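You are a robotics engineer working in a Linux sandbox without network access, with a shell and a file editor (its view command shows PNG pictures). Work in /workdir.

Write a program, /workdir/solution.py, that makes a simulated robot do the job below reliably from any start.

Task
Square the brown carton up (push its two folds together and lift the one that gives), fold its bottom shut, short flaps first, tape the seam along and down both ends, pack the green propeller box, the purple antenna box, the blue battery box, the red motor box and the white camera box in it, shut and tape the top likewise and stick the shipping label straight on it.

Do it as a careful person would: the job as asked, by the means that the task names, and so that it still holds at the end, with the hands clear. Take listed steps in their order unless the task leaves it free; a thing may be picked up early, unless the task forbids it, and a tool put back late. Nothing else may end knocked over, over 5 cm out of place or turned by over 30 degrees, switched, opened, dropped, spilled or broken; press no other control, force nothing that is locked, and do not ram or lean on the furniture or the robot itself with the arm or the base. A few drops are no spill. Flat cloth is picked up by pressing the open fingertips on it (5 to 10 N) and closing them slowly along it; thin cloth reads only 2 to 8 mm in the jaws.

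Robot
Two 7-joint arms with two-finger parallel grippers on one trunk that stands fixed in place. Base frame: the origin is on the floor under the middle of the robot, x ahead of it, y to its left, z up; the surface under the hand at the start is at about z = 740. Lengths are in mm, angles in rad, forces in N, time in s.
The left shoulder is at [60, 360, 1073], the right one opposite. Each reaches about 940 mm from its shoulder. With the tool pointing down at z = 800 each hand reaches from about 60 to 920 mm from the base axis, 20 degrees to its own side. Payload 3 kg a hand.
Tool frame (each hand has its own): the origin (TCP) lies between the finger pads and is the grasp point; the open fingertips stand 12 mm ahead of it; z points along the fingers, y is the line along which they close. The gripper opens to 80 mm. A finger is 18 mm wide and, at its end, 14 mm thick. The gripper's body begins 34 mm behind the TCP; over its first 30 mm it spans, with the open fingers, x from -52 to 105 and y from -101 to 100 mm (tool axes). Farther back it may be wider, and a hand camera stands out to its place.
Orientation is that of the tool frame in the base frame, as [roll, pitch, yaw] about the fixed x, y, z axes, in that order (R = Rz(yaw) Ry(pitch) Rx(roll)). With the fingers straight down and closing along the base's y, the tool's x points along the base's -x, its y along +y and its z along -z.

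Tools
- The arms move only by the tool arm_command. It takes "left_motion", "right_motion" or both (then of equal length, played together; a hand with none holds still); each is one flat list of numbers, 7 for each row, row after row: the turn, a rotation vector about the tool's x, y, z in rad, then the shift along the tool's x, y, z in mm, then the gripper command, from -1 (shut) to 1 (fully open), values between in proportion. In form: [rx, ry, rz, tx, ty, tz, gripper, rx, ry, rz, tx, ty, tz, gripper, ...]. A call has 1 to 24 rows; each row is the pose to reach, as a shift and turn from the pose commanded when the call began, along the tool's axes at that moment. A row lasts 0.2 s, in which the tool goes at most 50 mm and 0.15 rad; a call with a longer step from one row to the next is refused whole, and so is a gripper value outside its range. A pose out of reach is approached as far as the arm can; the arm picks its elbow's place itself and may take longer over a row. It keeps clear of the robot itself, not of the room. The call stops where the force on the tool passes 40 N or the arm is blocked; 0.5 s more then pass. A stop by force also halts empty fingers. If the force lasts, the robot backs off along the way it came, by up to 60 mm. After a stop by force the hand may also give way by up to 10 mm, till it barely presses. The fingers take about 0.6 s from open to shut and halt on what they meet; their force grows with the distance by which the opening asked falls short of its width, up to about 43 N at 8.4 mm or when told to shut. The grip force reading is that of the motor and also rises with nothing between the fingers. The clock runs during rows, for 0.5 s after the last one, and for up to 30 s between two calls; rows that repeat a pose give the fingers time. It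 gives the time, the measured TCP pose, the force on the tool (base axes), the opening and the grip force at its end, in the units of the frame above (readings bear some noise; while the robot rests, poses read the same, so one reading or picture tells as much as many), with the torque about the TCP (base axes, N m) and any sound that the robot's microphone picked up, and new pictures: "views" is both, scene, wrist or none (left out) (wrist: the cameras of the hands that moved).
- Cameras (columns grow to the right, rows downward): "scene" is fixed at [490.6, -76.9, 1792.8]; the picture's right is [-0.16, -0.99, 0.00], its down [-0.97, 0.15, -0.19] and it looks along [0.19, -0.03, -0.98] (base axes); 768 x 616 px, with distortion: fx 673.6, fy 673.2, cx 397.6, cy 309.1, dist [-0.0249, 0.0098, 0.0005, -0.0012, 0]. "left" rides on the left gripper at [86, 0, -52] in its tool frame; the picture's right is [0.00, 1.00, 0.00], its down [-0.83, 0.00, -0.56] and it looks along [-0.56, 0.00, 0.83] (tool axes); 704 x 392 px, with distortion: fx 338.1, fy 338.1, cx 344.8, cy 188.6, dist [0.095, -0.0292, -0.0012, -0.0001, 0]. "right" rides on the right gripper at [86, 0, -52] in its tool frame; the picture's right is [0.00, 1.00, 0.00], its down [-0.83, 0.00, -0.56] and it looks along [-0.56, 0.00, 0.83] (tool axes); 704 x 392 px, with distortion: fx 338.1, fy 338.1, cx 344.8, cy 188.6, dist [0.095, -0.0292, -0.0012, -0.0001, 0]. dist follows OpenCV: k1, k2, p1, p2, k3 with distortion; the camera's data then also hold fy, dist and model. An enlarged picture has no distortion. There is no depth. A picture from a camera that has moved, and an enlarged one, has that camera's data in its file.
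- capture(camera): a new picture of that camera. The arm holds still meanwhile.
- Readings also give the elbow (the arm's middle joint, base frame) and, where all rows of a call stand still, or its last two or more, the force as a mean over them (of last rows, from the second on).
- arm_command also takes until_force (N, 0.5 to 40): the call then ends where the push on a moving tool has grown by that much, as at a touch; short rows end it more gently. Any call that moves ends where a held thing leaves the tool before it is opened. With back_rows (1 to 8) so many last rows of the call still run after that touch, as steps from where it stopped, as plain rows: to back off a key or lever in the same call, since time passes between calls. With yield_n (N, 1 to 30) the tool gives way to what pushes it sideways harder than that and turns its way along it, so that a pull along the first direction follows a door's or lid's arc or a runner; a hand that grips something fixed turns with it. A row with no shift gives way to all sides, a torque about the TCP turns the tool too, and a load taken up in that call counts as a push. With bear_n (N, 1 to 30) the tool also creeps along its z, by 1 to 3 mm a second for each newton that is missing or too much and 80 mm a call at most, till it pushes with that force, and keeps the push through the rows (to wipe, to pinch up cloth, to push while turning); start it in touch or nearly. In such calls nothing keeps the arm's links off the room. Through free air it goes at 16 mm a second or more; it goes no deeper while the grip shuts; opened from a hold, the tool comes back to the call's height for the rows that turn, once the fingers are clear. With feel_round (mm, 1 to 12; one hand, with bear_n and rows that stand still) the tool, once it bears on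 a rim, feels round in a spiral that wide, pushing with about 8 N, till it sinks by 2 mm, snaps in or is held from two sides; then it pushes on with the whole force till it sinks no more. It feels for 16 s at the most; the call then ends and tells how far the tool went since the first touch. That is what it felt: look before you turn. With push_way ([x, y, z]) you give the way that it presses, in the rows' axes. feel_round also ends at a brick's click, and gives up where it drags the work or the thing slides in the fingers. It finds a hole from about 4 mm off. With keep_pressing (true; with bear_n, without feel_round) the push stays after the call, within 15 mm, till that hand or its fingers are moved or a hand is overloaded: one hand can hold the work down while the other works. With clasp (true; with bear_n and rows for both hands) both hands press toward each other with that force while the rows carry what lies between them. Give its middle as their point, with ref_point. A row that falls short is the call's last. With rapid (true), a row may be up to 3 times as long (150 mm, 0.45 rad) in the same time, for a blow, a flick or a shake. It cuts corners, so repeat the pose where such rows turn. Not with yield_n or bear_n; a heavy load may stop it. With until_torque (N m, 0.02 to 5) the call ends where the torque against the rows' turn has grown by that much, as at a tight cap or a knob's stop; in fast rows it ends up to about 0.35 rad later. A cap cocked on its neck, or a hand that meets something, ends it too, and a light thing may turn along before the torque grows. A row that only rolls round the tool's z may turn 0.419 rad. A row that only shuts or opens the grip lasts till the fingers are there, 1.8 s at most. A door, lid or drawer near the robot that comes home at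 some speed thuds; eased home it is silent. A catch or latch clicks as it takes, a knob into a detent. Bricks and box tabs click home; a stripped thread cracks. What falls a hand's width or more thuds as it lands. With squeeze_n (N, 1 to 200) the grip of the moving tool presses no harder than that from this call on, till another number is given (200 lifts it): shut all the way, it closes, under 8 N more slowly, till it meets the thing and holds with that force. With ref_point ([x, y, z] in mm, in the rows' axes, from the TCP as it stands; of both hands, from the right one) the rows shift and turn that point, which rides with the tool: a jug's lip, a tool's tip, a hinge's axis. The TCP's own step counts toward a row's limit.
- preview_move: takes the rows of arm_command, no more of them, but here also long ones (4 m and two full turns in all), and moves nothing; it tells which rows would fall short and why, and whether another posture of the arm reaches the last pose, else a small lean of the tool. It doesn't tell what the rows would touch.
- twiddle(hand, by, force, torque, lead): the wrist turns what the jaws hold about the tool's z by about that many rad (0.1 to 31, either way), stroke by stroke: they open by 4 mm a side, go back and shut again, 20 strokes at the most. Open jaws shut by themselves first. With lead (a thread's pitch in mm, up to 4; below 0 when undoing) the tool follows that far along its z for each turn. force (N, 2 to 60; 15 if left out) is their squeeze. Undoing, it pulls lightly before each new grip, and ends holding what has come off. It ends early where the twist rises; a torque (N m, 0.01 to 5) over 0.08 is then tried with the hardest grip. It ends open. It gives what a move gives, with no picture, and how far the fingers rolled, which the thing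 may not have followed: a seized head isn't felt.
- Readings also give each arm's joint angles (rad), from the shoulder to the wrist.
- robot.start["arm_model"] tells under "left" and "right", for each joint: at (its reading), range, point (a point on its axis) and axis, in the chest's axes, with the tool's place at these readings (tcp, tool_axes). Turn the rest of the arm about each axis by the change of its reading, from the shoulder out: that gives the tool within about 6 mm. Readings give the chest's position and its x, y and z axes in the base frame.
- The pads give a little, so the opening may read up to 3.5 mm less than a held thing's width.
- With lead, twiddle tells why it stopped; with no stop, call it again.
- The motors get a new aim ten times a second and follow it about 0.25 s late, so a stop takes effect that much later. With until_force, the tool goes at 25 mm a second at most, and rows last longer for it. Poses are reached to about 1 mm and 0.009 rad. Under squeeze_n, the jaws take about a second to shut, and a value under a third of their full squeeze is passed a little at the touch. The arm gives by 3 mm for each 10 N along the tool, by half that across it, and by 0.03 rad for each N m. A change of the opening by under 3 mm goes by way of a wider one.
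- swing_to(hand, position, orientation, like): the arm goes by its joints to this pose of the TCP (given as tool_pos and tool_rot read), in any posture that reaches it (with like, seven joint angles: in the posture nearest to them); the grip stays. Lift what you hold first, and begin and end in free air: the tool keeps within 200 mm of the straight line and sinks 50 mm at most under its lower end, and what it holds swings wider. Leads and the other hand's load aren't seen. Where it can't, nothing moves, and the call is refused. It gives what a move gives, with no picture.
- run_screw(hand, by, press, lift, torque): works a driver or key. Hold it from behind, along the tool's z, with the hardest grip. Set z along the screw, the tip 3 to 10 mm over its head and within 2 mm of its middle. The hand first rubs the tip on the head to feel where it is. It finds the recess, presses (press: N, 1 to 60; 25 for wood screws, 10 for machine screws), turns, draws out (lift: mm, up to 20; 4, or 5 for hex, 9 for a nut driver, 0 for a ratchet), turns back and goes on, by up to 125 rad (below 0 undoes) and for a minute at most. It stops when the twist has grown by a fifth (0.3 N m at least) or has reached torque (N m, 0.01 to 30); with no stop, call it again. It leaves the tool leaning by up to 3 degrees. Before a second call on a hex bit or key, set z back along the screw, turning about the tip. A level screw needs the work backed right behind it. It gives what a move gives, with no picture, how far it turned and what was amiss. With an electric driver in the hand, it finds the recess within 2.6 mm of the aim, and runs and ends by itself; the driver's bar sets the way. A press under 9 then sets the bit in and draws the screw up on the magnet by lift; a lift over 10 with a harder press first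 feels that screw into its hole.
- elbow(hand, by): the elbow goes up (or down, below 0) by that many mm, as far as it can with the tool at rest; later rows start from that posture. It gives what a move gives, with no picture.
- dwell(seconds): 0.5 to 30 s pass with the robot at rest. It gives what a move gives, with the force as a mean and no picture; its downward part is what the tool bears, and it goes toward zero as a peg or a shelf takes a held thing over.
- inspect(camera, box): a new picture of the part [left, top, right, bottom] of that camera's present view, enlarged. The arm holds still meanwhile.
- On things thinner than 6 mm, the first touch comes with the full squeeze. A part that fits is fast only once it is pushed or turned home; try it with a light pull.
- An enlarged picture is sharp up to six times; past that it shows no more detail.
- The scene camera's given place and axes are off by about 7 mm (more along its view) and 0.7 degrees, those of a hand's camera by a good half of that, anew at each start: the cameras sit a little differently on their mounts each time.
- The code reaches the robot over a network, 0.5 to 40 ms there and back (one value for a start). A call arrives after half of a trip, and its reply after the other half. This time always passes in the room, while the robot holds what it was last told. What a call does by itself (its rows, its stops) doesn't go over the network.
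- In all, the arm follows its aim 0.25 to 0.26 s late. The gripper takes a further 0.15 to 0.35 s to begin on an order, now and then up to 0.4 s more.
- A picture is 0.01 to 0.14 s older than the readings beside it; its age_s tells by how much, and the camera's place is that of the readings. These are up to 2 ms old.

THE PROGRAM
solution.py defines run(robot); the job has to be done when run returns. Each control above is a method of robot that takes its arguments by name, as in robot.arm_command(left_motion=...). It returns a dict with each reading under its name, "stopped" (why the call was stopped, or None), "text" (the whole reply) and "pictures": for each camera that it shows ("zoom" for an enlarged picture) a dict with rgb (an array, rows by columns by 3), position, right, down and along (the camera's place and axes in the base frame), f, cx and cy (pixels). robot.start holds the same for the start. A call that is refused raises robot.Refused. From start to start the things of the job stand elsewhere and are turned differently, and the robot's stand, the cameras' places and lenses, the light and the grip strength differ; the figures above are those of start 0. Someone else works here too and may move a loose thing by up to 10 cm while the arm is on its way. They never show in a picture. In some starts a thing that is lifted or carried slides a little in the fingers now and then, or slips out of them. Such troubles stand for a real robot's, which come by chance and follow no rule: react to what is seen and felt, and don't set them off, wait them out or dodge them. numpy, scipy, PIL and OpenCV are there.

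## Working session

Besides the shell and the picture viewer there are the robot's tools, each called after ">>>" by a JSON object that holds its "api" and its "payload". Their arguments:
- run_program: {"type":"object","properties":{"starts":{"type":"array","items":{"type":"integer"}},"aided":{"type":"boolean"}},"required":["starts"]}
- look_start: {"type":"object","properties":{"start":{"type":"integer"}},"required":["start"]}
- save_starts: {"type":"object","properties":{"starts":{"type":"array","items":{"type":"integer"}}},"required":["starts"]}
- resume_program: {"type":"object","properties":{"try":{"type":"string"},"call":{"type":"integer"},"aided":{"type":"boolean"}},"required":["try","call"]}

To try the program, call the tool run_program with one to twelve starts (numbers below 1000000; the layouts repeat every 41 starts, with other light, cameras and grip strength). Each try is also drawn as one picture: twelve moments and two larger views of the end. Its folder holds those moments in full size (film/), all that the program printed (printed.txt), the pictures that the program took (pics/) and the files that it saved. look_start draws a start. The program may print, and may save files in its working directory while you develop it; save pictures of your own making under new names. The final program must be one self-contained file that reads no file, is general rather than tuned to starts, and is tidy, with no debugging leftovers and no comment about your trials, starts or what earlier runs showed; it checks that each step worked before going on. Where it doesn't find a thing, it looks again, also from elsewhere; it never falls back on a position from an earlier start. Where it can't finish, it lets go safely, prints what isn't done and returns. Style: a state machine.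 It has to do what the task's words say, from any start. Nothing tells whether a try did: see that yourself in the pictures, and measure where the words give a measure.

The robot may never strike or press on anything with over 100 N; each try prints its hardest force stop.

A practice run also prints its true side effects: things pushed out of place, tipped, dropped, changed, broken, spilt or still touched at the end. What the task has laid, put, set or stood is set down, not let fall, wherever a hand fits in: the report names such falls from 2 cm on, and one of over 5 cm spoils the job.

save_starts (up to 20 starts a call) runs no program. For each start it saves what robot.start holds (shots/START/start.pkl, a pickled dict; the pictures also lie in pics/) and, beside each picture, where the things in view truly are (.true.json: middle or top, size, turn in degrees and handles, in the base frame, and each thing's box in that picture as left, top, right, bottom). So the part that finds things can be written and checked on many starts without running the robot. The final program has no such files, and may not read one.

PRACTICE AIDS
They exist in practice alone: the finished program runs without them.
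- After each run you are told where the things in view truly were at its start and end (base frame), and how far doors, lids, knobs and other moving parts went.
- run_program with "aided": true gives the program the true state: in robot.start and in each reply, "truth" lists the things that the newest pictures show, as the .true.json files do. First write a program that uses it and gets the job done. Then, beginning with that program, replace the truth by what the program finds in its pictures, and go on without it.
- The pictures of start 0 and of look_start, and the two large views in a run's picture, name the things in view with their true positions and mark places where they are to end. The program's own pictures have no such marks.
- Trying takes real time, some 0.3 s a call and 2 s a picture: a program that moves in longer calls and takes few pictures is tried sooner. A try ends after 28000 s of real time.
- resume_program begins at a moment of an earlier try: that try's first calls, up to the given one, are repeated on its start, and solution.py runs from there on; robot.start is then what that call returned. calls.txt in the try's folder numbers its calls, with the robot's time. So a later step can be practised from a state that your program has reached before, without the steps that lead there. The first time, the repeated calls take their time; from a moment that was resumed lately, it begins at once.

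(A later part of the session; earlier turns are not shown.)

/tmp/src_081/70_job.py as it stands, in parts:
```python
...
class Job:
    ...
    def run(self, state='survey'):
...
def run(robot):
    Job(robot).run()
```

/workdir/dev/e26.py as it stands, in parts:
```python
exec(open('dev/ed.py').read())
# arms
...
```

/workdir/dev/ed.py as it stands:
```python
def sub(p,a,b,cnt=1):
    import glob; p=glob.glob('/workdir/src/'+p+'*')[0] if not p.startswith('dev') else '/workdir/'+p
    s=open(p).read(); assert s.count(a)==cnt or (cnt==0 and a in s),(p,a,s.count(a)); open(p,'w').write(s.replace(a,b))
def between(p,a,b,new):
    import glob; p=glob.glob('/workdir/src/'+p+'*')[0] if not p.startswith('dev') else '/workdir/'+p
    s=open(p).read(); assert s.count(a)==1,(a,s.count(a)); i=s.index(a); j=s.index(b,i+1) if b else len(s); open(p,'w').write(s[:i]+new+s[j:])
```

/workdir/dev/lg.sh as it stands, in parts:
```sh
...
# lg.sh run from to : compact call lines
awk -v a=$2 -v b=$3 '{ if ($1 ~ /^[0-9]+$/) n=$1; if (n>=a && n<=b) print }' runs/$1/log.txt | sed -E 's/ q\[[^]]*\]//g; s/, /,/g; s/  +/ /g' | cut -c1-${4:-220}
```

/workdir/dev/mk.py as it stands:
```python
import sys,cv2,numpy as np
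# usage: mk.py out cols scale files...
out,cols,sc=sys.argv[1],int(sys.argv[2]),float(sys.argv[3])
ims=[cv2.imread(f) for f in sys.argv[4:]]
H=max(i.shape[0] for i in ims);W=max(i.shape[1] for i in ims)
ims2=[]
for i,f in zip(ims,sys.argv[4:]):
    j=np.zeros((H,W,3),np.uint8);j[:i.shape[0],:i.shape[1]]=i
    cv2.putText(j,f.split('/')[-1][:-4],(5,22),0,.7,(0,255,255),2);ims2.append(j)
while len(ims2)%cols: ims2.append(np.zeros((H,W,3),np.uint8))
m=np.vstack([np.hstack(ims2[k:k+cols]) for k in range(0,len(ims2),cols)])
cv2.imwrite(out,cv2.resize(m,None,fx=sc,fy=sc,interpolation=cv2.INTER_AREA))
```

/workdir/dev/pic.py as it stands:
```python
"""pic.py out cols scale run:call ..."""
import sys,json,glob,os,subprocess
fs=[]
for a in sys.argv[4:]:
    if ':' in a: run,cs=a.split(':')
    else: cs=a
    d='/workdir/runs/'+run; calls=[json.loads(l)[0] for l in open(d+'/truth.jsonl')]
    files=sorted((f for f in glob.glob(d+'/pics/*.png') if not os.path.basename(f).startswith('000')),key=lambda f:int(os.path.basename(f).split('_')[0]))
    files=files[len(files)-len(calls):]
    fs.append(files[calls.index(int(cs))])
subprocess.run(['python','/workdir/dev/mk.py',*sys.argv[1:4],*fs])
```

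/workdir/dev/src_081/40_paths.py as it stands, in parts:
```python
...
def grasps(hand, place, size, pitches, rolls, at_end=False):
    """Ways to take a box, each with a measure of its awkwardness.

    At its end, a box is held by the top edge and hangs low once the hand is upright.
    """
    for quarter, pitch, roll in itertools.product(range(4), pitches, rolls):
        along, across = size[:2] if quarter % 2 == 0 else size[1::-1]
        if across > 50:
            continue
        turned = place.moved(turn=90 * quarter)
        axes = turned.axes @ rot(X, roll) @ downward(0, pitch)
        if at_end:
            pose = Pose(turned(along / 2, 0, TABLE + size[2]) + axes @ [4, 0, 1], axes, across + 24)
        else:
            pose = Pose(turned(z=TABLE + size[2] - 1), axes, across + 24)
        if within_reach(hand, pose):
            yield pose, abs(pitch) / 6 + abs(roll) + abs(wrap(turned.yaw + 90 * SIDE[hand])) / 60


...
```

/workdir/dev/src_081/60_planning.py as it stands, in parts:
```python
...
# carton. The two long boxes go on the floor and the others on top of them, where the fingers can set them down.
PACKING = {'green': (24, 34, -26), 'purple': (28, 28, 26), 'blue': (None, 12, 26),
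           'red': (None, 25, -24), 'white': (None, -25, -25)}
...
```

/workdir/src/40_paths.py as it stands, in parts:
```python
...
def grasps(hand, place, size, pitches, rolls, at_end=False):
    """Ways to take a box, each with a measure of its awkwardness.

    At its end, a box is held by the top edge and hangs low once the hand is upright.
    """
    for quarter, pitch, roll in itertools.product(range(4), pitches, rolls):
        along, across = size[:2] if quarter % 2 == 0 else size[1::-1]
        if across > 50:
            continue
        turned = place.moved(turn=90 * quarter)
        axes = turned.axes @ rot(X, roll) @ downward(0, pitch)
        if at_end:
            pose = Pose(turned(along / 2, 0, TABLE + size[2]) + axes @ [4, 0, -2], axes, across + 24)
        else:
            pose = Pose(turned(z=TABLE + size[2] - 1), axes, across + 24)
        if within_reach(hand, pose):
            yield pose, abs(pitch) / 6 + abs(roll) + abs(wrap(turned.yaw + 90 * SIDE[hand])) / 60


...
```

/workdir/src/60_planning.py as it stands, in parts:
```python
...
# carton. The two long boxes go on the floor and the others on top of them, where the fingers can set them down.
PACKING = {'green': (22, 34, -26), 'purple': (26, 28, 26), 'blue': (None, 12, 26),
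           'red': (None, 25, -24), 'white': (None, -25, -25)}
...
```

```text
truly, at the end (base frame, mm): brown carton middle [500.0, -23.0, 792.0], turned 31.0 degrees; green propeller box middle [556.0, -109.0, 759.0], turned 122.0 degrees; brown carton inside top [540.0, -88.0, 748.0], turned 31.0 degrees; blue battery box middle [538.0, -51.0, 789.0], turned -63.0 degrees; red motor box middle [577.0, -92.0, 788.0], turned 31.0 degrees; white camera box middle [539.0, -117.0, 787.0], turned 30.0 degrees; shipping label middle [927.0, 133.0, 815.0], turned -55.0 degrees; red tape gun middle [701.0, -200.0, 790.0], turned -105.0 degrees; brown carton back wall middle [586.0, -150.0, 792.0], turned to 92.6 degrees (shut 90.0, open 0.0); brown carton back top flap middle [575.0, -133.0, 875.0], turned to 32.8 degrees (shut 90.0, open 0.0); brown carton back bottom flap middle [566.0, -118.0, 742.0], turned to 90.0 degrees (shut 90.0, open 0.0); brown carton right top flap middle [602.0, -52.0, 840.0], turned to 88.3 degrees (shut 90.0, open 0.0); brown carton right wall middle [634.0, -31.0, 792.0], turned to 87.4 degrees (shut 90.0, open 0.0); brown carton right bottom flap middle [602.0, -52.0, 745.0], turned to 89.7 degrees (shut 90.0, open 0.0); brown carton left top flap middle [484.0, -121.0, 840.0], turned to 88.2 degrees (shut 90.0, open 0.0); brown carton left wall middle [452.0, -142.0, 792.0], turned to 87.4 degrees (shut 90.0, open 0.0)
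truly, parts that move: brown carton back bottom flap turns from 90 (shut) to 0 (open) degrees: 0 at the start, -0.4 to 90.4 on the way, 90 at the end; brown carton front bottom flap turns from 90 (shut) to 0 (open) degrees: 0 at the start, 0 to 90.4 on the way, 90 at the end; brown carton back wall turns from 90 (shut) to 0 (open) degrees: 178 at the start, 80 to 178 on the way, 92.6 at the end; brown carton left bottom flap turns from 90 (shut) to 0 (open) degrees: 0 at the start, 0 to 172 on the way, 89.7 at the end; brown carton left wall turns from 90 (shut) to 0 (open) degrees: 2 at the start, 2 to 100 on the way, 87.4 at the end; brown carton back top flap turns from 90 (shut) to 0 (open) degrees: 0 at the start, -86.1 to 90 on the way, 32.8 at the end; brown carton right bottom flap turns from 90 (shut) to 0 (open) degrees: -0 at the start, -0 to 172 on the way, 89.7 at the end; brown carton right wall turns from 90 (shut) to 0 (open) degrees: 2 at the start, 2 to 100 on the way, 87.4 at the end
clear: stopped in row 3 (left hand): the held thing left the tool; the commanded pose is now the measured one
tape: practice drop
fetch_gun: the fingers shut to 0 mm instead of 35 mm
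pack: stopped in row 3 (left hand): the held thing left the tool; the commanded pose is now the measured one
pack: stopped in row 5 (left hand): the held thing left the tool; the commanded pose is now the measured one
tape: practice drop
fetch_gun: something is in the way of the fingers
fetch_gun: something is in the way of the fingers
fetch_gun: something is in the way of the fingers
fetch_gun: something is in the way of the fingers
fetch_gun: something is in the way of the fingers
fetch_gun: something is in the way of the fingers
dev stop: fetch_gun something is in the way of the fingers call 884
end t 1499 calls 884

start 132: the program ran to its end; ended at 1590 s after 909 calls; force stops 4, the hardest at 49 N; side effects: order gun is still touched; picture: runs/082_start132/film.png
truly, at the start (base frame, mm): brown carton middle [713.0, -180.0, 742.0], turned -83.0 degrees; green propeller box middle [527.0, -60.0, 752.0], turned 106.0 degrees; brown carton inside top [669.0, -185.0, 818.0], turned -83.0 degrees; purple antenna box middle [641.0, 121.0, 753.0], turned -100.0 degrees; blue battery box middle [685.0, -21.0, 756.0], turned -94.0 degrees; red motor box middle [622.0, 43.0, 757.0], turned -76.0 degrees; white camera box middle [540.0, 78.0, 756.0], turned -10.0 degrees; shipping label middle [801.0, 53.0, 815.0], turned -88.0 degrees; folded orange t-shirt middle [685.0, 303.0, 792.0], turned -90.0 degrees; folded orange t-shirt middle [685.0, 298.0, 771.0], turned -89.0 degrees; folded orange t-shirt middle [685.0, 303.0, 750.0], turned -91.0 degrees; brown carton back bottom flap middle [642.0, -339.0, 751.0], turned to 0.0 degrees (shut 90.0, open 0.0); brown carton front bottom flap middle [625.0, -190.0, 742.0], turned to 0.0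 degrees (shut 90.0, open 0.0); brown carton left bottom flap middle [625.0, -160.0, 748.0], turned to 0.0 degrees (shut 90.0, open 0.0); brown carton back wall middle [730.0, -329.0, 751.0], turned to 178.0 degrees (shut 90.0, open 0.0); brown carton left wall middle [710.0, -150.0, 748.0], turned to 2.0 degrees (shut 90.0, open 0.0)
truly, at the end (base frame, mm): brown carton middle [503.0, -92.0, 792.0], turned 31.0 degrees; shipping label middle [801.0, 53.0, 815.0], turned -88.0 degrees; red tape gun middle [398.0, -320.0, 812.0], turned -139.0 degrees; brown carton left wall middle [453.0, -211.0, 792.0], turned to 87.4 degrees (shut 90.0, open 0.0); brown carton left top flap middle [485.0, -190.0, 839.0], turned to 89.8 degrees (shut 90.0, open 0.0); brown carton back top flap middle [568.0, -188.0, 843.0], turned to 89.9 degrees (shut 90.0, open 0.0); brown carton back wall middle [587.0, -221.0, 792.0], turned to 92.6 degrees (shut 90.0, open 0.0); brown carton front top flap middle [523.0, -125.0, 843.0], turned to 90.1 degrees (shut 90.0, open 0.0); brown carton right top flap middle [605.0, -123.0, 839.0], turned to 89.8 degrees (shut 90.0, open 0.0); brown carton right wall middle [637.0, -102.0, 792.0], turned to 87.4 degrees (shut 90.0, open 0.0); folded orange t-shirt middle [685.0, 303.0, 792.0], turned -90.0 degrees; folded orange t-shirt middle [685.0, 298.0, 771.0], turned -89.0 degrees; folded orange t-shirt middle [685.0, 303.0, 750.0], turned -91.0 degrees
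truly, parts that move: brown carton back bottom flap turns from 90 (shut) to 0 (open) degrees: 0 at the start, -0.8 to 90.4 on the way, 90 at the end; brown carton front bottom flap turns from 90 (shut) to 0 (open) degrees: 0 at the start, 0 to 90.4 on the way, 90.1 at the end; brown carton left bottom flap turns from 90 (shut) to 0 (open) degrees: 0 at the start, 0 to 172 on the way, 89.7 at the end; brown carton back wall turns from 90 (shut) to 0 (open) degrees: 178 at the start, 74.7 to 178 on the way, 92.6 at the end; brown carton left wall turns from 90 (shut) to 0 (open) degrees: 2 at the start, 2 to 105.3 on the way, 87.4 at the end; brown carton right bottom flap turns from 90 (shut) to 0 (open) degrees: -0 at the start, -0 to 172 on the way, 89.7 at the end; brown carton right wall turns from 90 (shut) to 0 (open) degrees: 2 at the start, 2 to 105.3 on the way, 87.4 at the end; brown carton left top flap turns from 90 (shut) to 0 (open) degrees: 0 at the start, 0 to 91.3 on the way, 89.8 at the end
clear: the fingers shut to 0 mm instead of 44 mm
tape: practice drop
tape: the roller does not meet the carton
pack: stopped in row 1 (left hand): the held thing left the tool; the commanded pose is now the measured one
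put_gun: practice drop
fetch_gun: the fingers shut to 0 mm instead of 53 mm
fetch_gun: the fingers shut to 0 mm instead of 53 mm
fetch_gun: stopped in row 1 (right hand): the force on the tool passed its limit at 43 N (the readings are from after the stop); the commanded pose is now the measured one
fetch_gun: stopped in row 2 (right hand): the force on the tool passed its limit at 40 N (the readings are from after the stop); the commanded pose is now the measured one
fetch_gun: stopped in row 2 (right hand): the force on the tool passed its limit at 49 N (the readings are from after the stop); the commanded pose is now the measured one
fetch_gun: stopped in row 2 (right hand): the force on the tool passed its limit at 40 N (the readings are from after the stop); the commanded pose is now the measured one
fetch_gun: something is in the way of the fingers
dev stop: fetch_gun something is in the way of the fingers call 909
end t 1590 calls 909

start 134: the program ran to its end; ended at 1411 s after 780 calls; force stops 2, the hardest at 41 N; side effects: none; picture: runs/082_start134/film.png
truly, at the start (base frame, mm): brown carton middle [633.0, -281.0, 742.0], turned -74.0 degrees; green propeller box middle [687.0, 57.0, 752.0], turned -88.0 degrees; brown carton inside top [590.0, -293.0, 818.0], turned -74.0 degrees; purple antenna box middle [577.0, 123.0, 753.0], turned -112.0 degrees; blue battery box middle [693.0, 126.0, 756.0], turned 83.0 degrees; red motor box middle [579.0, 49.0, 757.0], turned 178.0 degrees; white camera box middle [640.0, -106.0, 756.0], turned -146.0 degrees; shipping label middle [805.0, 27.0, 815.0], turned -64.0 degrees; folded orange t-shirt middle [685.0, 303.0, 792.0], turned -90.0 degrees; brown carton left bottom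 flap middle [543.0, -275.0, 748.0], turned to 0.0 degrees (shut 90.0, open 0.0); brown carton front bottom flap middle [547.0, -305.0, 742.0], turned to 0.0 degrees (shut 90.0, open 0.0); label feeder middle [834.0, 42.0, 777.0], turned -64.0 degrees; brown carton back bottom flap middle [588.0, -449.0, 751.0], turned to 0.0 degrees (shut 90.0, open 0.0); folded orange t-shirt middle [685.0, 298.0, 771.0], turned -89.0 degrees; brown carton left wall middle [625.0, -252.0, 748.0], turned to 2.0 degrees (shut 90.0, open 0.0); brown carton back wall middle [674.0, -425.0, 751.0], turned to 178.0 degrees (shut 90.0, open 0.0)
truly, at the end (base frame, mm): brown carton middle [485.0, -144.0, 792.0], turned 27.0 degrees; shipping label middle [505.0, -181.0, 845.0], turned -63.0 degrees; red tape gun middle [690.0, -601.0, 769.0], turned -1.0 degrees; folded orange t-shirt middle [685.0, 303.0, 792.0], turned -90.0 degrees; folded orange t-shirt middle [685.0, 298.0, 771.0], turned -89.0 degrees; brown carton back top flap middle [544.0, -244.0, 843.0], turned to 89.7 degrees (shut 90.0, open 0.0); brown carton left top flap middle [461.0, -241.0, 839.0], turned to 89.7 degrees (shut 90.0, open 0.0); brown carton back wall middle [561.0, -278.0, 792.0], turned to 92.6 degrees (shut 90.0, open 0.0); folded orange t-shirt middle [685.0, 304.0, 750.0], turned -91.0 degrees
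truly, parts that move: brown carton left bottom flap turns from 90 (shut) to 0 (open) degrees: 0 at the start, 0 to 172 on the way, 89.7 at the end; brown carton front bottom flap turns from 90 (shut) to 0 (open) degrees: 0 at the start, 0 to 90.4 on the way, 90 at the end; brown carton back bottom flap turns from 90 (shut) to 0 (open) degrees: 0 at the start, 0 to 90.4 on the way, 90 at the end; brown carton left wall turns from 90 (shut) to 0 (open) degrees: 2 at the start, 2 to 104.8 on the way, 87.4 at the end; brown carton back wall turns from 90 (shut) to 0 (open) degrees: 178 at the start, 75.2 to 178 on the way, 92.6 at the end; brown carton right bottom flap turns from 90 (shut) to 0 (open) degrees: -0 at the start, -0 to 172 on the way, 89.7 at the end; brown carton right wall turns from 90 (shut) to 0 (open) degrees: 2 at the start, 2 to 104.8 on the way, 87.4 at the end; brown carton left top flap turns from 90 (shut) to 0 (open) degrees: 0 at the start, 0 to 91.8 on the way, 89.7 at the end
put_gun: practice drop
fetch_gun: the fingers shut to 4 mm instead of 24 mm
fetch_gun: something is in the way of the fingers
fetch_gun: stopped in row 3 (right hand): the force on the tool passed its limit at 41 N (the readings are from after the stop); the commanded pose is now the measured one
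fetch_gun: stopped in row 3 (right hand): the force on the tool passed its limit at 40 N (the readings are from after the stop); the commanded pose is now the measured one
fetch_gun: the fingers shut to 4 mm instead of 24 mm
tape: practice drop
The job is done.
end t 1411 calls 779

start 137: the program ran to its end; ended at 921 s after 502 calls; force stops 0; side effects: none; picture: runs/082_start137/film.png
truly, at the start (base frame, mm): brown carton middle [568.0, -263.0, 742.0], turned -139.0 degrees; green propeller box middle [635.0, 88.0, 752.0], turned -80.0 degrees; brown carton inside top [539.0, -230.0, 818.0], turned -139.0 degrees; purple antenna box middle [524.0, 56.0, 753.0], turned -32.0 degrees; blue battery box middle [707.0, -23.0, 756.0], turned -68.0 degrees; red motor box middle [609.0, -56.0, 757.0], turned -15.0 degrees; white camera box middle [521.0, -37.0, 756.0], turned -23.0 degrees; shipping label middle [824.0, 92.0, 815.0], turned -104.0 degrees; brown carton left wall middle [591.0, -243.0, 748.0], turned to 2.0 degrees (shut 90.0, open 0.0); brown carton left top flap middle [647.0, -307.0, 748.0], turned to 0.0 degrees (shut 90.0, open 0.0); brown carton front top flap middle [627.0, -330.0, 742.0], turned to 0.0 degrees (shut 90.0, open 0.0); brown carton back wall middle [456.0, -362.0, 751.0], turned to 178.0 degrees (shut 90.0, open 0.0); brown carton back top flap middle [515.0, -429.0, 751.0], turned to 0.0 degrees (shut 90.0, open 0.0); brown carton left bottom flap middle [535.0, -180.0, 748.0], turned to 0.0 degrees (shut 90.0, open 0.0); brown carton front bottom flap middle [510.0, -197.0, 742.0], turned to 0.0 degrees (shut 90.0, open 0.0); brown carton back bottom flap middle [397.0, -296.0, 751.0], turned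 to 0.0 degrees (shut 90.0, open 0.0)
truly, at the end (base frame, mm): brown carton middle [422.0, -117.0, 866.0], turned -168.0 degrees; green propeller box middle [635.0, 88.0, 752.0], turned -80.0 degrees; brown carton inside top [437.0, -193.0, 911.0], turned -168.0 degrees; purple antenna box middle [489.0, 175.0, 753.0], turned -45.0 degrees; blue battery box middle [360.0, 75.0, 756.0], turned -45.0 degrees; red motor box middle [388.0, 197.0, 757.0], turned 0.0 degrees; white camera box middle [462.0, 272.0, 756.0], turned -45.0 degrees; shipping label middle [824.0, 92.0, 815.0], turned -104.0 degrees; brown carton back bottom flap middle [441.0, -239.0, 940.0], turned to 53.2 degrees (shut 90.0, open 0.0); folded orange t-shirt middle [685.0, 353.0, 792.0], turned -90.0 degrees; brown carton back wall middle [447.0, -269.0, 866.0], turned to 92.6 degrees (shut 90.0, open 0.0); folded orange t-shirt middle [685.0, 348.0, 771.0], turned -89.0 degrees; folded orange t-shirt middle [685.0, 354.0, 750.0], turned -91.0 degrees; brown carton right bottom flap middle [367.0, -209.0, 912.0], turned to 92.3 degrees (shut 90.0, open 0.0); brown carton left bottom flap middle [501.0, -178.0, 911.0], turned to 93.8 degrees (shut 90.0, open 0.0)
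truly, parts that move: brown carton left wall turns from 90 (shut) to 0 (open) degrees: 2 at the start, 2 to 104.8 on the way, 87.4 at the end; brown carton left top flap turns from 90 (shut) to 0 (open) degrees: 0 at the start, 0 to 0.9 on the way, 0.9 at the end; brown carton front top flap turns from 90 (shut) to 0 (open) degrees: 0 at the start, 0 to 4.5 on the way, 0.6 at the end; brown carton back wall turns from 90 (shut) to 0 (open) degrees: 178 at the start, 75.2 to 178 on the way, 92.6 at the end; brown carton back top flap turns from 90 (shut) to 0 (open) degrees: 0 at the start, -1.7 to 0.8 on the way, 0.7 at the end; brown carton left bottom flap turns from 90 (shut) to 0 (open) degrees: 0 at the start, 0 to 172 on the way, 93.8 at the end; brown carton front bottom flap turns from 90 (shut) to 0 (open) degrees: 0 at the start, 0 to 90.4 on the way, 53.2 at the end; brown carton back bottom flap turns from 90 (shut) to 0 (open) degrees: 0 at the start, -0.1 to 90.4 on the way, 53.2 at the end
clear: something is in the way of the fingers
tape: practice drop
fetch_gun: the gun thing is not to be seen
fetch_gun: the gun thing is not to be seen
fetch_gun: the gun thing is not to be seen
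fetch_gun: found no way to get at the gun
fetch_gun: found no way to get at the gun
fetch_gun: found no way to get at the gun
fetch_gun: found no way to get at the gun
fetch_gun: found no way to get at the gun
fetch_gun: found no way to get at the gun
fetch_gun: found no way to get at the gun
Not done: tape the bottom, pack the green box, pack the purple box, pack the blue box, pack the red box, pack the white box, shut the top, tape the top, stick the label
end t 921 calls 502

start 139: the program ran to its end; ended at 894 s after 507 calls; force stops 0; side effects: none; picture: runs/082_start139/film.png
truly, at the start (base frame, mm): brown carton middle [604.0, -143.0, 742.0], turned -73.0 degrees; green propeller box middle [695.0, 103.0, 752.0], turned -94.0 degrees; brown carton inside top [561.0, -156.0, 818.0], turned -73.0 degrees; purple antenna box middle [676.0, 160.0, 753.0], turned -95.0 degrees; blue battery box middle [649.0, 18.0, 756.0], turned -81.0 degrees; red motor box middle [588.0, 163.0, 757.0], turned 167.0 degrees; white camera box middle [529.0, 67.0, 756.0], turned -104.0 degrees; shipping label middle [827.0, 113.0, 815.0], turned -102.0 degrees; folded orange t-shirt middle [685.0, 353.0, 792.0], turned -90.0 degrees; folded orange t-shirt middle [685.0, 348.0, 771.0], turned -89.0 degrees; brown carton left bottom flap middle [514.0, -139.0, 748.0], turned to 0.0 degrees (shut 90.0, open 0.0); brown carton front bottom flap middle [519.0, -169.0, 742.0], turned to 0.0 degrees (shut 90.0, open 0.0); folded orange t-shirt middle [685.0, 353.0, 750.0], turned -91.0 degrees; brown carton back bottom flap middle [562.0, -312.0, 751.0], turned to 0.0 degrees (shut 90.0, open 0.0); brown carton left wall middle [595.0, -114.0,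 748.0], turned to 2.0 degrees (shut 90.0, open 0.0); brown carton back wall middle [647.0, -287.0, 751.0], turned to 178.0 degrees (shut 90.0, open 0.0)
truly, at the end (base frame, mm): brown carton middle [497.0, -36.0, 866.0], turned -150.0 degrees; green propeller box middle [362.0, 167.0, 752.0], turned -135.0 degrees; brown carton inside top [536.0, -103.0, 911.0], turned -150.0 degrees; purple antenna box middle [691.0, 136.0, 753.0], turned -108.0 degrees; blue battery box middle [458.0, 214.0, 756.0], turned -45.0 degrees; red motor box middle [466.0, 343.0, 757.0], turned 180.0 degrees; white camera box middle [562.0, 116.0, 756.0], turned -135.0 degrees; shipping label middle [827.0, 113.0, 815.0], turned -102.0 degrees; folded orange t-shirt middle [684.0, 354.0, 792.0], turned -90.0 degrees; folded orange t-shirt middle [685.0, 349.0, 771.0], turned -89.0 degrees; folded orange t-shirt middle [685.0, 354.0, 750.0], turned -91.0 degrees
truly, parts that move: brown carton left bottom flap turns from 90 (shut) to 0 (open) degrees: 0 at the start, 0 to 172 on the way, 98.4 at the end; brown carton front bottom flap turns from 90 (shut) to 0 (open) degrees: 0 at the start, -0.9 to 90.5 on the way, 53.4 at the end; brown carton back bottom flap turns from 90 (shut) to 0 (open) degrees: 0 at the start, -0.5 to 90.5 on the way, 53.3 at the end; brown carton left wall turns from 90 (shut) to 0 (open) degrees: 2 at the start, 2 to 100.7 on the way, 87.4 at the end; brown carton back wall turns from 90 (shut) to 0 (open) degrees: 178 at the start, 79.3 to 178 on the way, 92.6 at the end; brown carton left top flap turns from 90 (shut) to 0 (open) degrees: 0 at the start, 0 to 0 on the way, 0 at the end; brown carton right bottom flap turns from 90 (shut) to 0 (open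) degrees: -0 at the start, -0 to 172 on the way, 97.6 at the end; brown carton right wall turns from 90 (shut) to 0 (open) degrees: 2 at the start, 2 to 100.7 on the way, 87.4 at the end
clear: stopped in row 3 (left hand): the held thing left the tool; the commanded pose is now the measured one
clear: the fingers shut to 0 mm instead of 36 mm
clear: stopped in row 3 (left hand): the held thing left the tool; the commanded pose is now the measured one
tape: practice drop
Not done: tape the bottom, pack the green box, pack the purple box, pack the blue box, pack the red box, pack the white box, shut the top, tape the top, stick the label
end t 894 calls 507

start 142: the program ran to its end; ended at 863 s after 501 calls; force stops 0; side effects: none; picture: runs/082_start142/film.png
truly, at the start (base frame, mm): brown carton middle [576.0, -207.0, 742.0], turned -66.0 degrees; green propeller box middle [616.0, 9.0, 752.0], turned -25.0 degrees; brown carton inside top [536.0, -225.0, 818.0], turned -66.0 degrees; purple antenna box middle [683.0, 130.0, 753.0], turned -109.0 degrees; blue battery box middle [740.0, -18.0, 756.0], turned -12.0 degrees; red motor box middle [481.0, -16.0, 757.0], turned -159.0 degrees; white camera box middle [583.0, 123.0, 756.0], turned 114.0 degrees; shipping label middle [815.0, 2.0, 815.0], turned -87.0 degrees; brown carton left bottom flap middle [487.0, -214.0, 748.0], turned to 0.0 degrees (shut 90.0, open 0.0); brown carton front bottom flap middle [495.0, -243.0, 742.0], turned to 0.0 degrees (shut 90.0, open 0.0); brown carton back bottom flap middle [556.0, -380.0, 751.0], turned to 0.0 degrees (shut 90.0, open 0.0); brown carton left wall middle [564.0, -180.0, 748.0], turned to 2.0 degrees (shut 90.0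, open 0.0); brown carton back wall middle [637.0, -344.0, 751.0], turned to 178.0 degrees (shut 90.0, open 0.0); folded orange t-shirt middle [685.0, 303.0, 792.0], turned -90.0 degrees; folded orange t-shirt middle [685.0, 298.0, 771.0], turned -89.0 degrees; brown carton left top flap middle [642.0, -145.0, 748.0], turned to 0.0 degrees (shut 90.0, open 0.0)
truly, at the end (base frame, mm): brown carton middle [479.0, -106.0, 866.0], turned -154.0 degrees; green propeller box middle [462.0, 171.0, 752.0], turned -45.0 degrees; brown carton inside top [513.0, -175.0, 911.0], turned -154.0 degrees; blue battery box middle [674.0, 47.0, 756.0], turned -9.0 degrees; red motor box middle [364.0, 94.0, 757.0], turned -135.0 degrees; white camera box middle [583.0, 123.0, 756.0], turned 114.0 degrees; shipping label middle [815.0, 2.0, 815.0], turned -87.0 degrees; red tape gun middle [649.0, -553.0, 769.0], turned -18.0 degrees; brown carton back bottom flap middle [527.0, -219.0, 940.0], turned to 53.3 degrees (shut 90.0, open 0.0); folded orange t-shirt middle [685.0, 303.0, 792.0], turned -90.0 degrees; brown carton back wall middle [541.0, -247.0, 866.0], turned to 92.6 degrees (shut 90.0, open 0.0); brown carton right bottom flap middle [449.0, -208.0, 911.0], turned to 93.6 degrees (shut 90.0, open 0.0); folded orange t-shirt middle [685.0, 298.0, 771.0], turned -89.0 degrees; brown carton right wall middle [414.0, -223.0, 866.0], turned to 87.4 degrees (shut 90.0, open 0.0)
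truly, parts that move: brown carton left bottom flap turns from 90 (shut) to 0 (open) degrees: 0 at the start, 0 to 172 on the way, 92.3 at the end; brown carton front bottom flap turns from 90 (shut) to 0 (open) degrees: 0 at the start, 0 to 90.4 on the way, 53.3 at the end; brown carton back bottom flap turns from 90 (shut) to 0 (open) degrees: 0 at the start, -0.2 to 90.4 on the way, 53.3 at the end; brown carton left wall turns from 90 (shut) to 0 (open) degrees: 2 at the start, 2 to 102.5 on the way, 87.4 at the end; brown carton back wall turns from 90 (shut) to 0 (open) degrees: 178 at the start, 77.5 to 178 on the way, 92.6 at the end; brown carton left top flap turns from 90 (shut) to 0 (open) degrees: 0 at the start, 0 to 2.5 on the way, 1.2 at the end; brown carton right bottom flap turns from 90 (shut) to 0 (open) degrees: -0 at the start, -0 to 172 on the way, 93.6 at the end; brown carton right wall turns from 90 (shut) to 0 (open) degrees: 2 at the start, 2 to 102.5 on the way, 87.4 at the end
tape: practice drop
fetch_gun: the fingers shut to 0 mm instead of 24 mm
fetch_gun: the fingers shut to 0 mm instead of 24 mm
fetch_gun: the fingers shut to 0 mm instead of 24 mm
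fetch_gun: the fingers shut to 0 mm instead of 24 mm
fetch_gun: the fingers shut to 0 mm instead of 24 mm
fetch_gun: the fingers shut to 0 mm instead of 24 mm
fetch_gun: the fingers shut to 0 mm instead of 24 mm
fetch_gun: the fingers shut to 0 mm instead of 24 mm
Not done: tape the bottom, pack the green box, pack the purple box, pack the blue box, pack the red box, pack the white box, shut the top, tape the top, stick the label
end t 864 calls 501

start 143: the program ran to its end; ended at 980 s after 578 calls; force stops 1, the hardest at 40 N; side effects: order aerial is still touched; green propeller box was let fall 2 cm into its place; picture: runs/082_start143/film.png
truly, at the start (base frame, mm): brown carton middle [690.0, -152.0, 742.0], turned -92.0 degrees; green propeller box middle [804.0, 122.0, 752.0], turned -178.0 degrees; brown carton inside top [646.0, -150.0, 818.0], turned -92.0 degrees; purple antenna box middle [680.0, 89.0, 753.0], turned -83.0 degrees; blue battery box middle [771.0, 11.0, 756.0], turned -92.0 degrees; red motor box middle [563.0, 6.0, 757.0], turned 91.0 degrees; white camera box middle [669.0, 180.0, 756.0], turned 171.0 degrees; shipping label middle [873.0, 104.0, 815.0], turned -83.0 degrees; brown carton back bottom flap middle [595.0, -298.0, 751.0], turned to 0.0 degrees (shut 90.0, open 0.0); brown carton back wall middle [684.0, -301.0, 751.0], turned to 178.0 degrees (shut 90.0, open 0.0); brown carton front bottom flap middle [601.0, -148.0, 742.0], turned to 0.0 degrees (shut 90.0, open 0.0); folded orange t-shirt middle [785.0, 353.0, 792.0], turned -90.0 degrees; brown carton left bottom flap middle [606.0, -118.0, 748.0], turned to 0.0 degrees (shut 90.0, open 0.0); folded orange t-shirt middle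 [785.0, 348.0, 771.0], turned -89.0 degrees; brown carton back top flap middle [773.0, -305.0, 751.0], turned to 0.0 degrees (shut 90.0, open 0.0); brown carton left wall middle [691.0, -122.0, 748.0], turned to 2.0 degrees (shut 90.0, open 0.0)
truly, at the end (base frame, mm): brown carton middle [510.0, -85.0, 792.0], turned 27.0 degrees; green propeller box middle [561.0, -175.0, 760.0], turned 116.0 degrees; brown carton inside top [545.0, -154.0, 748.0], turned 27.0 degrees; purple antenna box middle [493.0, 37.0, 753.0], turned -42.0 degrees; blue battery box middle [559.0, 221.0, 756.0], turned -90.0 degrees; red motor box middle [584.0, 119.0, 757.0], turned 90.0 degrees; white camera box middle [669.0, 180.0, 756.0], turned 171.0 degrees; shipping label middle [873.0, 104.0, 815.0], turned -83.0 degrees; brown carton front top flap middle [494.0, -53.0, 855.0], turned to -71.8 degrees (shut 90.0, open 0.0); brown carton front bottom flap middle [528.0, -119.0, 742.0], turned to 90.3 degrees (shut 90.0, open 0.0); brown carton right bottom flap middle [610.0, -123.0, 746.0], turned to 90.5 degrees (shut 90.0, open 0.0); brown carton right wall middle [643.0, -104.0, 792.0], turned to 87.4 degrees (shut 90.0, open 0.0); brown carton left bottom flap middle [486.0, -182.0, 746.0], turned to 90.1 degrees (shut 90.0, open 0.0); brown carton right top flap middle [643.0, -104.0, 877.0], turned to -0.0 degrees (shut 90.0, open 0.0); brown carton back bottom flap middle [568.0, -185.0, 742.0], turned to 90.0 degrees (shut 90.0, open 0.0); brown carton left wall middle [453.0, -201.0, 792.0], turned to 87.4 degrees (shut 90.0, open 0.0)
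truly, parts that move: brown carton back bottom flap turns from 90 (shut) to 0 (open) degrees: 0 at the start, -0.8 to 90.3 on the way, 90 at the end; brown carton back wall turns from 90 (shut) to 0 (open) degrees: 178 at the start, 79.1 to 178 on the way, 92.6 at the end; brown carton front bottom flap turns from 90 (shut) to 0 (open) degrees: 0 at the start, 0 to 90.4 on the way, 90.3 at the end; brown carton left bottom flap turns from 90 (shut) to 0 (open) degrees: 0 at the start, 0 to 172 on the way, 90.1 at the end; brown carton back top flap turns from 90 (shut) to 0 (open) degrees: 0 at the start, -85.6 to 2.2 on the way, -70.9 at the end; brown carton left wall turns from 90 (shut) to 0 (open) degrees: 2 at the start, 2 to 100.9 on the way, 87.4 at the end; brown carton right bottom flap turns from 90 (shut) to 0 (open) degrees: -0 at the start, -0 to 172 on the way, 90.5 at the end; brown carton right wall turns from 90 (shut) to 0 (open) degrees: 2 at the start, 2 to 100.9 on the way, 87.4 at the end
put_gun: practice drop
fetch_gun: something is in the way of the fingers
fetch_gun: something is in the way of the fingers
fetch_gun: something is in the way of the fingers
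fetch_gun: something is in the way of the fingers
fetch_gun: something is in the way of the fingers
fetch_gun: something is in the way of the fingers
fetch_gun: something is in the way of the fingers
fetch_gun: something is in the way of the fingers
fetch_gun: something is in the way of the fingers
fetch_gun: something is in the way of the fingers
The gun is not back in its place.
pack: the fingers shut to 0 mm instead of 28 mm
dev stop: pack stopped in row 8 (left hand): the force on the tool passed its limit at 40 N (the readings are from after the stop); the commanded pose is now the measured one call 578
end t 980 calls 578

start 147: the program ran to its end; ended at 1172 s after 658 calls; force stops 0; side effects: green propeller box was let fall 2 cm into its place; picture: runs/082_start147/film.png
truly, at the start (base frame, mm): brown carton middle [562.0, -176.0, 742.0], turned -70.0 degrees; green propeller box middle [596.0, 94.0, 752.0], turned 170.0 degrees; brown carton inside top [520.0, -191.0, 818.0], turned -70.0 degrees; purple antenna box middle [686.0, 130.0, 753.0], turned -80.0 degrees; blue battery box middle [694.0, -5.0, 756.0], turned -104.0 degrees; red motor box middle [536.0, -5.0, 757.0], turned -158.0 degrees; white camera box middle [467.0, 144.0, 756.0], turned 57.0 degrees; shipping label middle [832.0, 58.0, 815.0], turned -76.0 degrees; brown carton back bottom flap middle [530.0, -347.0, 751.0], turned to 0.0 degrees (shut 90.0, open 0.0); brown carton back wall middle [613.0, -316.0, 751.0], turned to 178.0 degrees (shut 90.0, open 0.0); folded orange t-shirt middle [685.0, 353.0, 792.0], turned -90.0 degrees; folded orange t-shirt middle [685.0, 348.0, 771.0], turned -89.0 degrees; brown carton back top flap middle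 [697.0, -286.0, 751.0], turned to 0.0 degrees (shut 90.0, open 0.0); brown carton front bottom flap middle [478.0, -206.0, 742.0], turned to 0.0 degrees (shut 90.0, open 0.0); brown carton left bottom flap middle [472.0, -176.0, 748.0], turned to 0.0 degrees (shut 90.0, open 0.0); brown carton left wall middle [552.0, -147.0, 748.0], turned to 2.0 degrees (shut 90.0, open 0.0)
truly, at the end (base frame, mm): brown carton middle [501.0, -131.0, 792.0], turned 29.0 degrees; shipping label middle [520.0, -164.0, 845.0], turned -62.0 degrees; folded orange t-shirt middle [685.0, 353.0, 792.0], turned -90.0 degrees; red tape gun middle [668.0, -515.0, 769.0], turned 4.0 degrees; folded orange t-shirt middle [685.0, 348.0, 771.0], turned -89.0 degrees; folded orange t-shirt middle [685.0, 354.0, 750.0], turned -91.0 degrees; brown carton left top flap middle [480.0, -228.0, 839.0], turned to 89.7 degrees (shut 90.0, open 0.0); brown carton back top flap middle [563.0, -228.0, 843.0], turned to 89.7 degrees (shut 90.0, open 0.0)
truly, parts that move: brown carton back bottom flap turns from 90 (shut) to 0 (open) degrees: 0 at the start, -0.3 to 90.4 on the way, 90 at the end; brown carton back wall turns from 90 (shut) to 0 (open) degrees: 178 at the start, 74.5 to 178 on the way, 92.6 at the end; brown carton back top flap turns from 90 (shut) to 0 (open) degrees: 0 at the start, -86.2 to 90.3 on the way, 89.7 at the end; brown carton front bottom flap turns from 90 (shut) to 0 (open) degrees: 0 at the start, 0 to 90.4 on the way, 90 at the end; brown carton left bottom flap turns from 90 (shut) to 0 (open) degrees: 0 at the start, 0 to 172 on the way, 89.7 at the end; brown carton left wall turns from 90 (shut) to 0 (open) degrees: 2 at the start, 2 to 105.5 on the way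, 87.4 at the end; brown carton right bottom flap turns from 90 (shut) to 0 (open) degrees: -0 at the start, -0 to 172 on the way, 89.7 at the end; brown carton right wall turns from 90 (shut) to 0 (open) degrees: 2 at the start, 2 to 105.5 on the way, 87.4 at the end
tape: practice drop
put_gun: practice drop
The job is done.
end t 1172 calls 657

start 152: the program ran to its end; ended at 1116 s after 621 calls; force stops 0; side effects: purple antenna box was let fall 2 cm into its place; picture: runs/082_start152/film.png
truly, at the start (base frame, mm): brown carton middle [675.0, -130.0, 742.0], turned -112.0 degrees; green propeller box middle [680.0, 115.0, 752.0], turned 106.0 degrees; brown carton inside top [634.0, -113.0, 818.0], turned -112.0 degrees; purple antenna box middle [701.0, 188.0, 753.0], turned -104.0 degrees; blue battery box middle [560.0, 65.0, 756.0], turned 62.0 degrees; red motor box middle [682.0, 35.0, 757.0], turned 131.0 degrees; white camera box middle [555.0, 158.0, 756.0], turned -100.0 degrees; shipping label middle [872.0, 139.0, 815.0], turned -97.0 degrees; brown carton back bottom flap middle [537.0, -236.0, 751.0], turned to 0.0 degrees (shut 90.0, open 0.0); brown carton back wall middle [620.0, -269.0, 751.0], turned to 178.0 degrees (shut 90.0, open 0.0); brown carton front bottom flap middle [593.0, -97.0, 742.0], turned to 0.0 degrees (shut 90.0, open 0.0); brown carton left bottom flap middle [608.0, -71.0, 748.0], turned to 0.0 degrees (shut 90.0, open 0.0); brown carton back top flap middle [703.0, -302.0, 751.0], turned to 0.0 degrees (shut 90.0, open 0.0); brown carton left wall middle [687.0, -102.0, 748.0], turned to 2.0 degrees (shut 90.0, open 0.0); folded orange t-shirt middle [785.0, 403.0, 792.0],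 turned -90.0 degrees; folded orange t-shirt middle [785.0, 398.0, 771.0], turned -89.0 degrees
truly, at the end (base frame, mm): brown carton middle [524.0, -85.0, 792.0], turned 29.0 degrees; shipping label middle [544.0, -122.0, 845.0], turned -61.0 degrees; folded orange t-shirt middle [785.0, 403.0, 792.0], turned -90.0 degrees; folded orange t-shirt middle [785.0, 398.0, 771.0], turned -89.0 degrees
truly, parts that move: brown carton back bottom flap turns from 90 (shut) to 0 (open) degrees: 0 at the start, -0.3 to 90.4 on the way, 90 at the end; brown carton back wall turns from 90 (shut) to 0 (open) degrees: 178 at the start, 74.7 to 178 on the way, 92.6 at the end; brown carton front bottom flap turns from 90 (shut) to 0 (open) degrees: 0 at the start, 0 to 90.4 on the way, 90 at the end; brown carton left bottom flap turns from 90 (shut) to 0 (open) degrees: 0 at the start, 0 to 172 on the way, 89.7 at the end; brown carton back top flap turns from 90 (shut) to 0 (open) degrees: 0 at the start, -83.3 to 90.3 on the way, 89.8 at the end; brown carton left wall turns from 90 (shut) to 0 (open) degrees: 2 at the start, 2 to 105.3 on the way, 87.4 at the end; brown carton right bottom flap turns from 90 (shut) to 0 (open) degrees: -0 at the start, -0 to 172 on the way, 89.7 at the end; brown carton right wall turns from 90 (shut) to 0 (open) degrees: 2 at the start, 2 to 105.3 on the way, 87.4 at the end
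put_gun: practice drop
tape: practice drop
The job is done.
end t 1116 calls 621
```

```bash
cd /workdir; python - <<'E'
exec(open('dev/ed.py').read())
sub('40',"axes @ [4, 0, -2]","axes @ [4, 0, 1]")
sub('60',"'green': (22, 34, -26), 'purple': (26, 28, 26)","'green': (24, 34, -26), 'purple': (28, 28, 26)")
E
grep -m1 -B6 TROUBLE runs/082_start124/log.txt | grep -v "capture\|  fit" | cut -c1-260; for s in 128 132 134 137 139 142 143 125 127 147 152; do echo "== $s"; grep -h "DROP\|MOVE gun\|MOVE none\|STATE give_way" runs/082_start$s/log.txt | awk '{$NF="";print}' | sed -E 's/\.[0-9]//g; s/, /,/g; s/MOVE gun//; s/ cpu//; s/\[[-0-9,]*\] (\[[-0-9,]*\]) *$/\1/' | uniq | head -7 | tr '\n' ';'; echo; done
```

```text
   FIT fla [731.3, -348.1, -7.9] ev 0.45 cpu 0 true y-98 t0 mid[730.0, -347.0] bw=178
13 t13  survey:2064>pictures_from:1802>travel:1799>travel:1361>rise:1334 | L [688.8, -143.3, 1038.4] F[-0.2, 0.3, 0.4] o80.1 q[0.38, 0.89, 0.49, 0.93, -0.17, 1.2, -0.86] | R [728.8, -518.9, 1040.3] F[-0.3, 0.5, -0.2] o79.7 q[-0.12, 0.53, -0.24, 1.41, 0.39, 1.3
14 t17  survey:2064>pictures_from:1802>travel:1799>travel:1366 | L [616.5, -192.3, 1046.0] F[0.2, -0.3, -1.1] o80.1 q[0.73, 1.03, 0.17, 0.53, -0.14, 1.58, 0.81] | R [634.3, -483.8, 1044.7] F[0.8, -1.4, -0.4] o79.7 q[0.27, 0.16, -0.5, 1.96, 0.09, 1.04, -0.28] T
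15 t21 swing_to survey:2064>pictures_from:1802>travel:1799>travel:1364>swing:1389 | L [499.9, 480.4, 1159.8] F[0.3, 0.1, -0.4] o80.1 q[-0.25, -0.33, -0.01, 2.19, -0.01, 1.28, -1.31]
16 t25  survey:2064>pictures_from:1802>travel:1799>travel:1366 | L [614.1, -195.1, 1047.5] F[0.8, 0.6, 0.1] o80.1 q[0.69, 1.07, 0.35, 0.48, -0.3, 1.62, 0.84] | R [637.8, -484.0, 1044.5] F[-1.1, 0.7, 0.4] o79.7 q[0.27, 0.17, -0.5, 1.94, 0.09, 1.05, -0.28] TEXT 
TROUBLE survey OutOfReach('the left hand fell 29 mm short')
== 128
DROP ('inverted','tape') row 13 of ; -90 [794,277,-94] left slid [744,127,-5]; -90 [802,255,-95] left slid [652,254,-5]; -90 [632,263,-2] right slid [581,163,-5]; -90 [632,263,-2] right slid [582,163,-5]; -90 [577,166,-5] right high [719,-460,-5]; 0 [712,-473,-31] right low [719,-460,-5];
== 132
DROP ('inverted','tape') row 10 of ;MOVE none -90 [856,-49,;STATE give_way call 211 t ; -90 [854,-50,-151] right high [627,-588,-18]; 0 [634,-611,3] right low [677,-588,1]; 0 [752,-586,2] right low [677,-588,1];DROP ('upright','put_gun') row 1 of ;
== 134
DROP ('inverted','put_gun') row 5 of ; -90 [537,-349,-149] right slid [687,-549,-59]; -90 [686,-547,-58] right high [688,-600,-1]; 0 [748,-642,123] right dragged [677,-571,122]; 0 [677,-567,125] right high [688,-600,-1]; 0 [666,-589,129] right high [688,-600,-1]; 0 [670,-589,130] right high [688,-600,-1];
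== 137
DROP ('inverted','tape') row 11 of ;MOVE none 180 [861,-23,;STATE give_way call 215 t ; -90 [449,27,-80] right slid [598,-23,-80]; 180 [410,90,-135] right high [775,-557,7];MOVE none 180 [861,-23,;STATE give_way call 293 t ;
== 139
DROP ('inverted','tape') row 4 of ; -90 [687,92,-79] right high [636,-536,-183]; -90 [688,91,-79] right high [636,-536,-183]; -90 [687,92,-79] right high [636,-536,-183]; -90 [687,91,-79] right high [636,-536,-183]; -90 [687,92,-79] right high [636,-536,-183]; -90 [687,91,-79] right high [636,-536,-183];
== 142
DROP ('inverted','tape') row 12 of ; 180 [836,-113,-138] right dragged [730,-219,-137]; 180 [740,-215,-137] right dragged [697,-257,-137]; 180 [706,-254,-137] right slid [705,-454,-136]; 180 [706,-455,-137] right slid [656,-554,-46]; 180 [657,-555,-46] right high [649,-534,-1]; -90 [545,-565,17] right high [649,-534,-1];
== 143
DROP ('inverted','put_gun') row 8 of ; -90 [772,-201,-144] right high [810,-458,-16]; -90 [773,-201,-144] right high [810,-458,-16]; -90 [772,-201,-144] right high [810,-458,-16]; -90 [772,-200,-144] right high [810,-458,-16]; -90 [774,-199,-144] right high [810,-458,-16]; -90 [775,-199,-144] right high [810,-458,-16];
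== 125
DROP ('inverted','put_gun') row 13 of ; 0 [733,-240,-97] right dragged [709,-295,-96]; 0 [710,-293,-96] right dragged [686,-348,-96]; 0 [686,-345,-96] right dragged [686,-545,-96]; 0 [687,-541,-99] right slid [686,-541,-9]; 0 [687,-541,-9] right low [677,-546,5];DROP ('upright','put_gun') row 3 of ;
== 127
 0 [609,-434,11] right low [607,-455,24];DROP ('inverted','tape') row 8 of ; 0 [754,-67,-99] right dragged [754,-127,-98]; 0 [754,-125,-97] right dragged [753,-185,-97]; 0 [752,-181,-96] right dragged [729,-236,-95]; 0 [728,-234,-95] right dragged [705,-289,-95]; 0 [707,-286,-95] right dragged [707,-346,-94];
== 147
DROP ('inverted','tape') row 10 of ;MOVE none 0 [853,-45,;STATE give_way call 160 t ; 0 [848,-42,-155] left dragged [662,-118,-154]; 0 [679,-120,-162] right dragged [665,-152,-161]; 0 [663,-156,-160] right high [665,-513,3];DROP ('upright','put_gun') row 13 of ;
== 152
DROP ('inverted','put_gun') row 8 of ; 0 [560,-306,-10] right dragged [598,-397,-9]; 0 [597,-395,-12] right low [927,-490,-1];DROP ('upright','tape') row 14 of ; -90 [857,10,-150] right high [877,-490,-201]; 0 [890,-471,169] right dragged [704,-394,169]; 0 [705,-393,169] right high [927,-490,-1];
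```

```bash
cd /workdir; for s in 128 132 137 139 142 143; do echo "== $s"; grep -i " rec gun" runs/082_start$s/log.txt | sed -E 's/\.[0-9]//g; s/, /,/g; s/err.*true//; s/ *(rec|REC) gun//' | uniq | tail -3 | tr '\n' ';'; echo; done; python - <<'E'
import json,subprocess
a=[]
for s in (128,132,137,139,142,143):
    L=open(f'runs/082_start{s}/log.txt').read().split('\n')
    k=max(i for i,l in enumerate(L) if 'MOVE gun' in l or 'MOVE none' in l)
    c=[l.split()[0] for l in L[:k] if ' capture ' in l][-1]
    a.append(f'082_start{s}:{c}')
subprocess.run(['python','dev/pic.py','/tmp/a.png','2','0.9',*a]); print(a)
E
```

```text
== 128
 True [702,-197,-103] -90  ([701,-200,789],-105,90); False [702,-197,-103] -90  ([701,-200,789],-105,90); True [701,-197,-103] -90  ([701,-200,789],-105,90);
== 132
 True [401,-315,-143] -90  ([400,-317,812],-139,90); True [396,-318,-137] -90  ([400,-317,812],-139,90); True [401,-315,-138] -90  ([400,-317,812],-139,90);
== 137
 False [764,-61,-150] 180  ([760,-64,767],-150,176); True [764,-61,-151] 180  ([760,-64,767],-150,176); False [764,-61,-151] 180  ([760,-64,767],-150,176);
== 139
 True [682,88,-78] -90  ([685,91,789],-79,90); True [687,91,-78] -90  ([685,91,789],-79,90); True [689,75,-78] -90  ([685,91,789],-79,90);
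== 142
 False [690,-589,85] 0  ([647,-552,769],-19,0); True [688,-590,80] 0  ([649,-553,769],-18,0); True [686,-591,76] 0  ([649,-553,769],-18,0);
== 143
 True [774,-199,-143] 90  ([776,-199,789],-145,90); True [774,-199,-144] -90  ([776,-199,789],-145,90); True [764,-207,-144] -90  ([776,-199,789],-145,90);
['082_start128:875', '082_start132:904', '082_start137:494', '082_start139:500', '082_start142:485', '082_start143:476']
```

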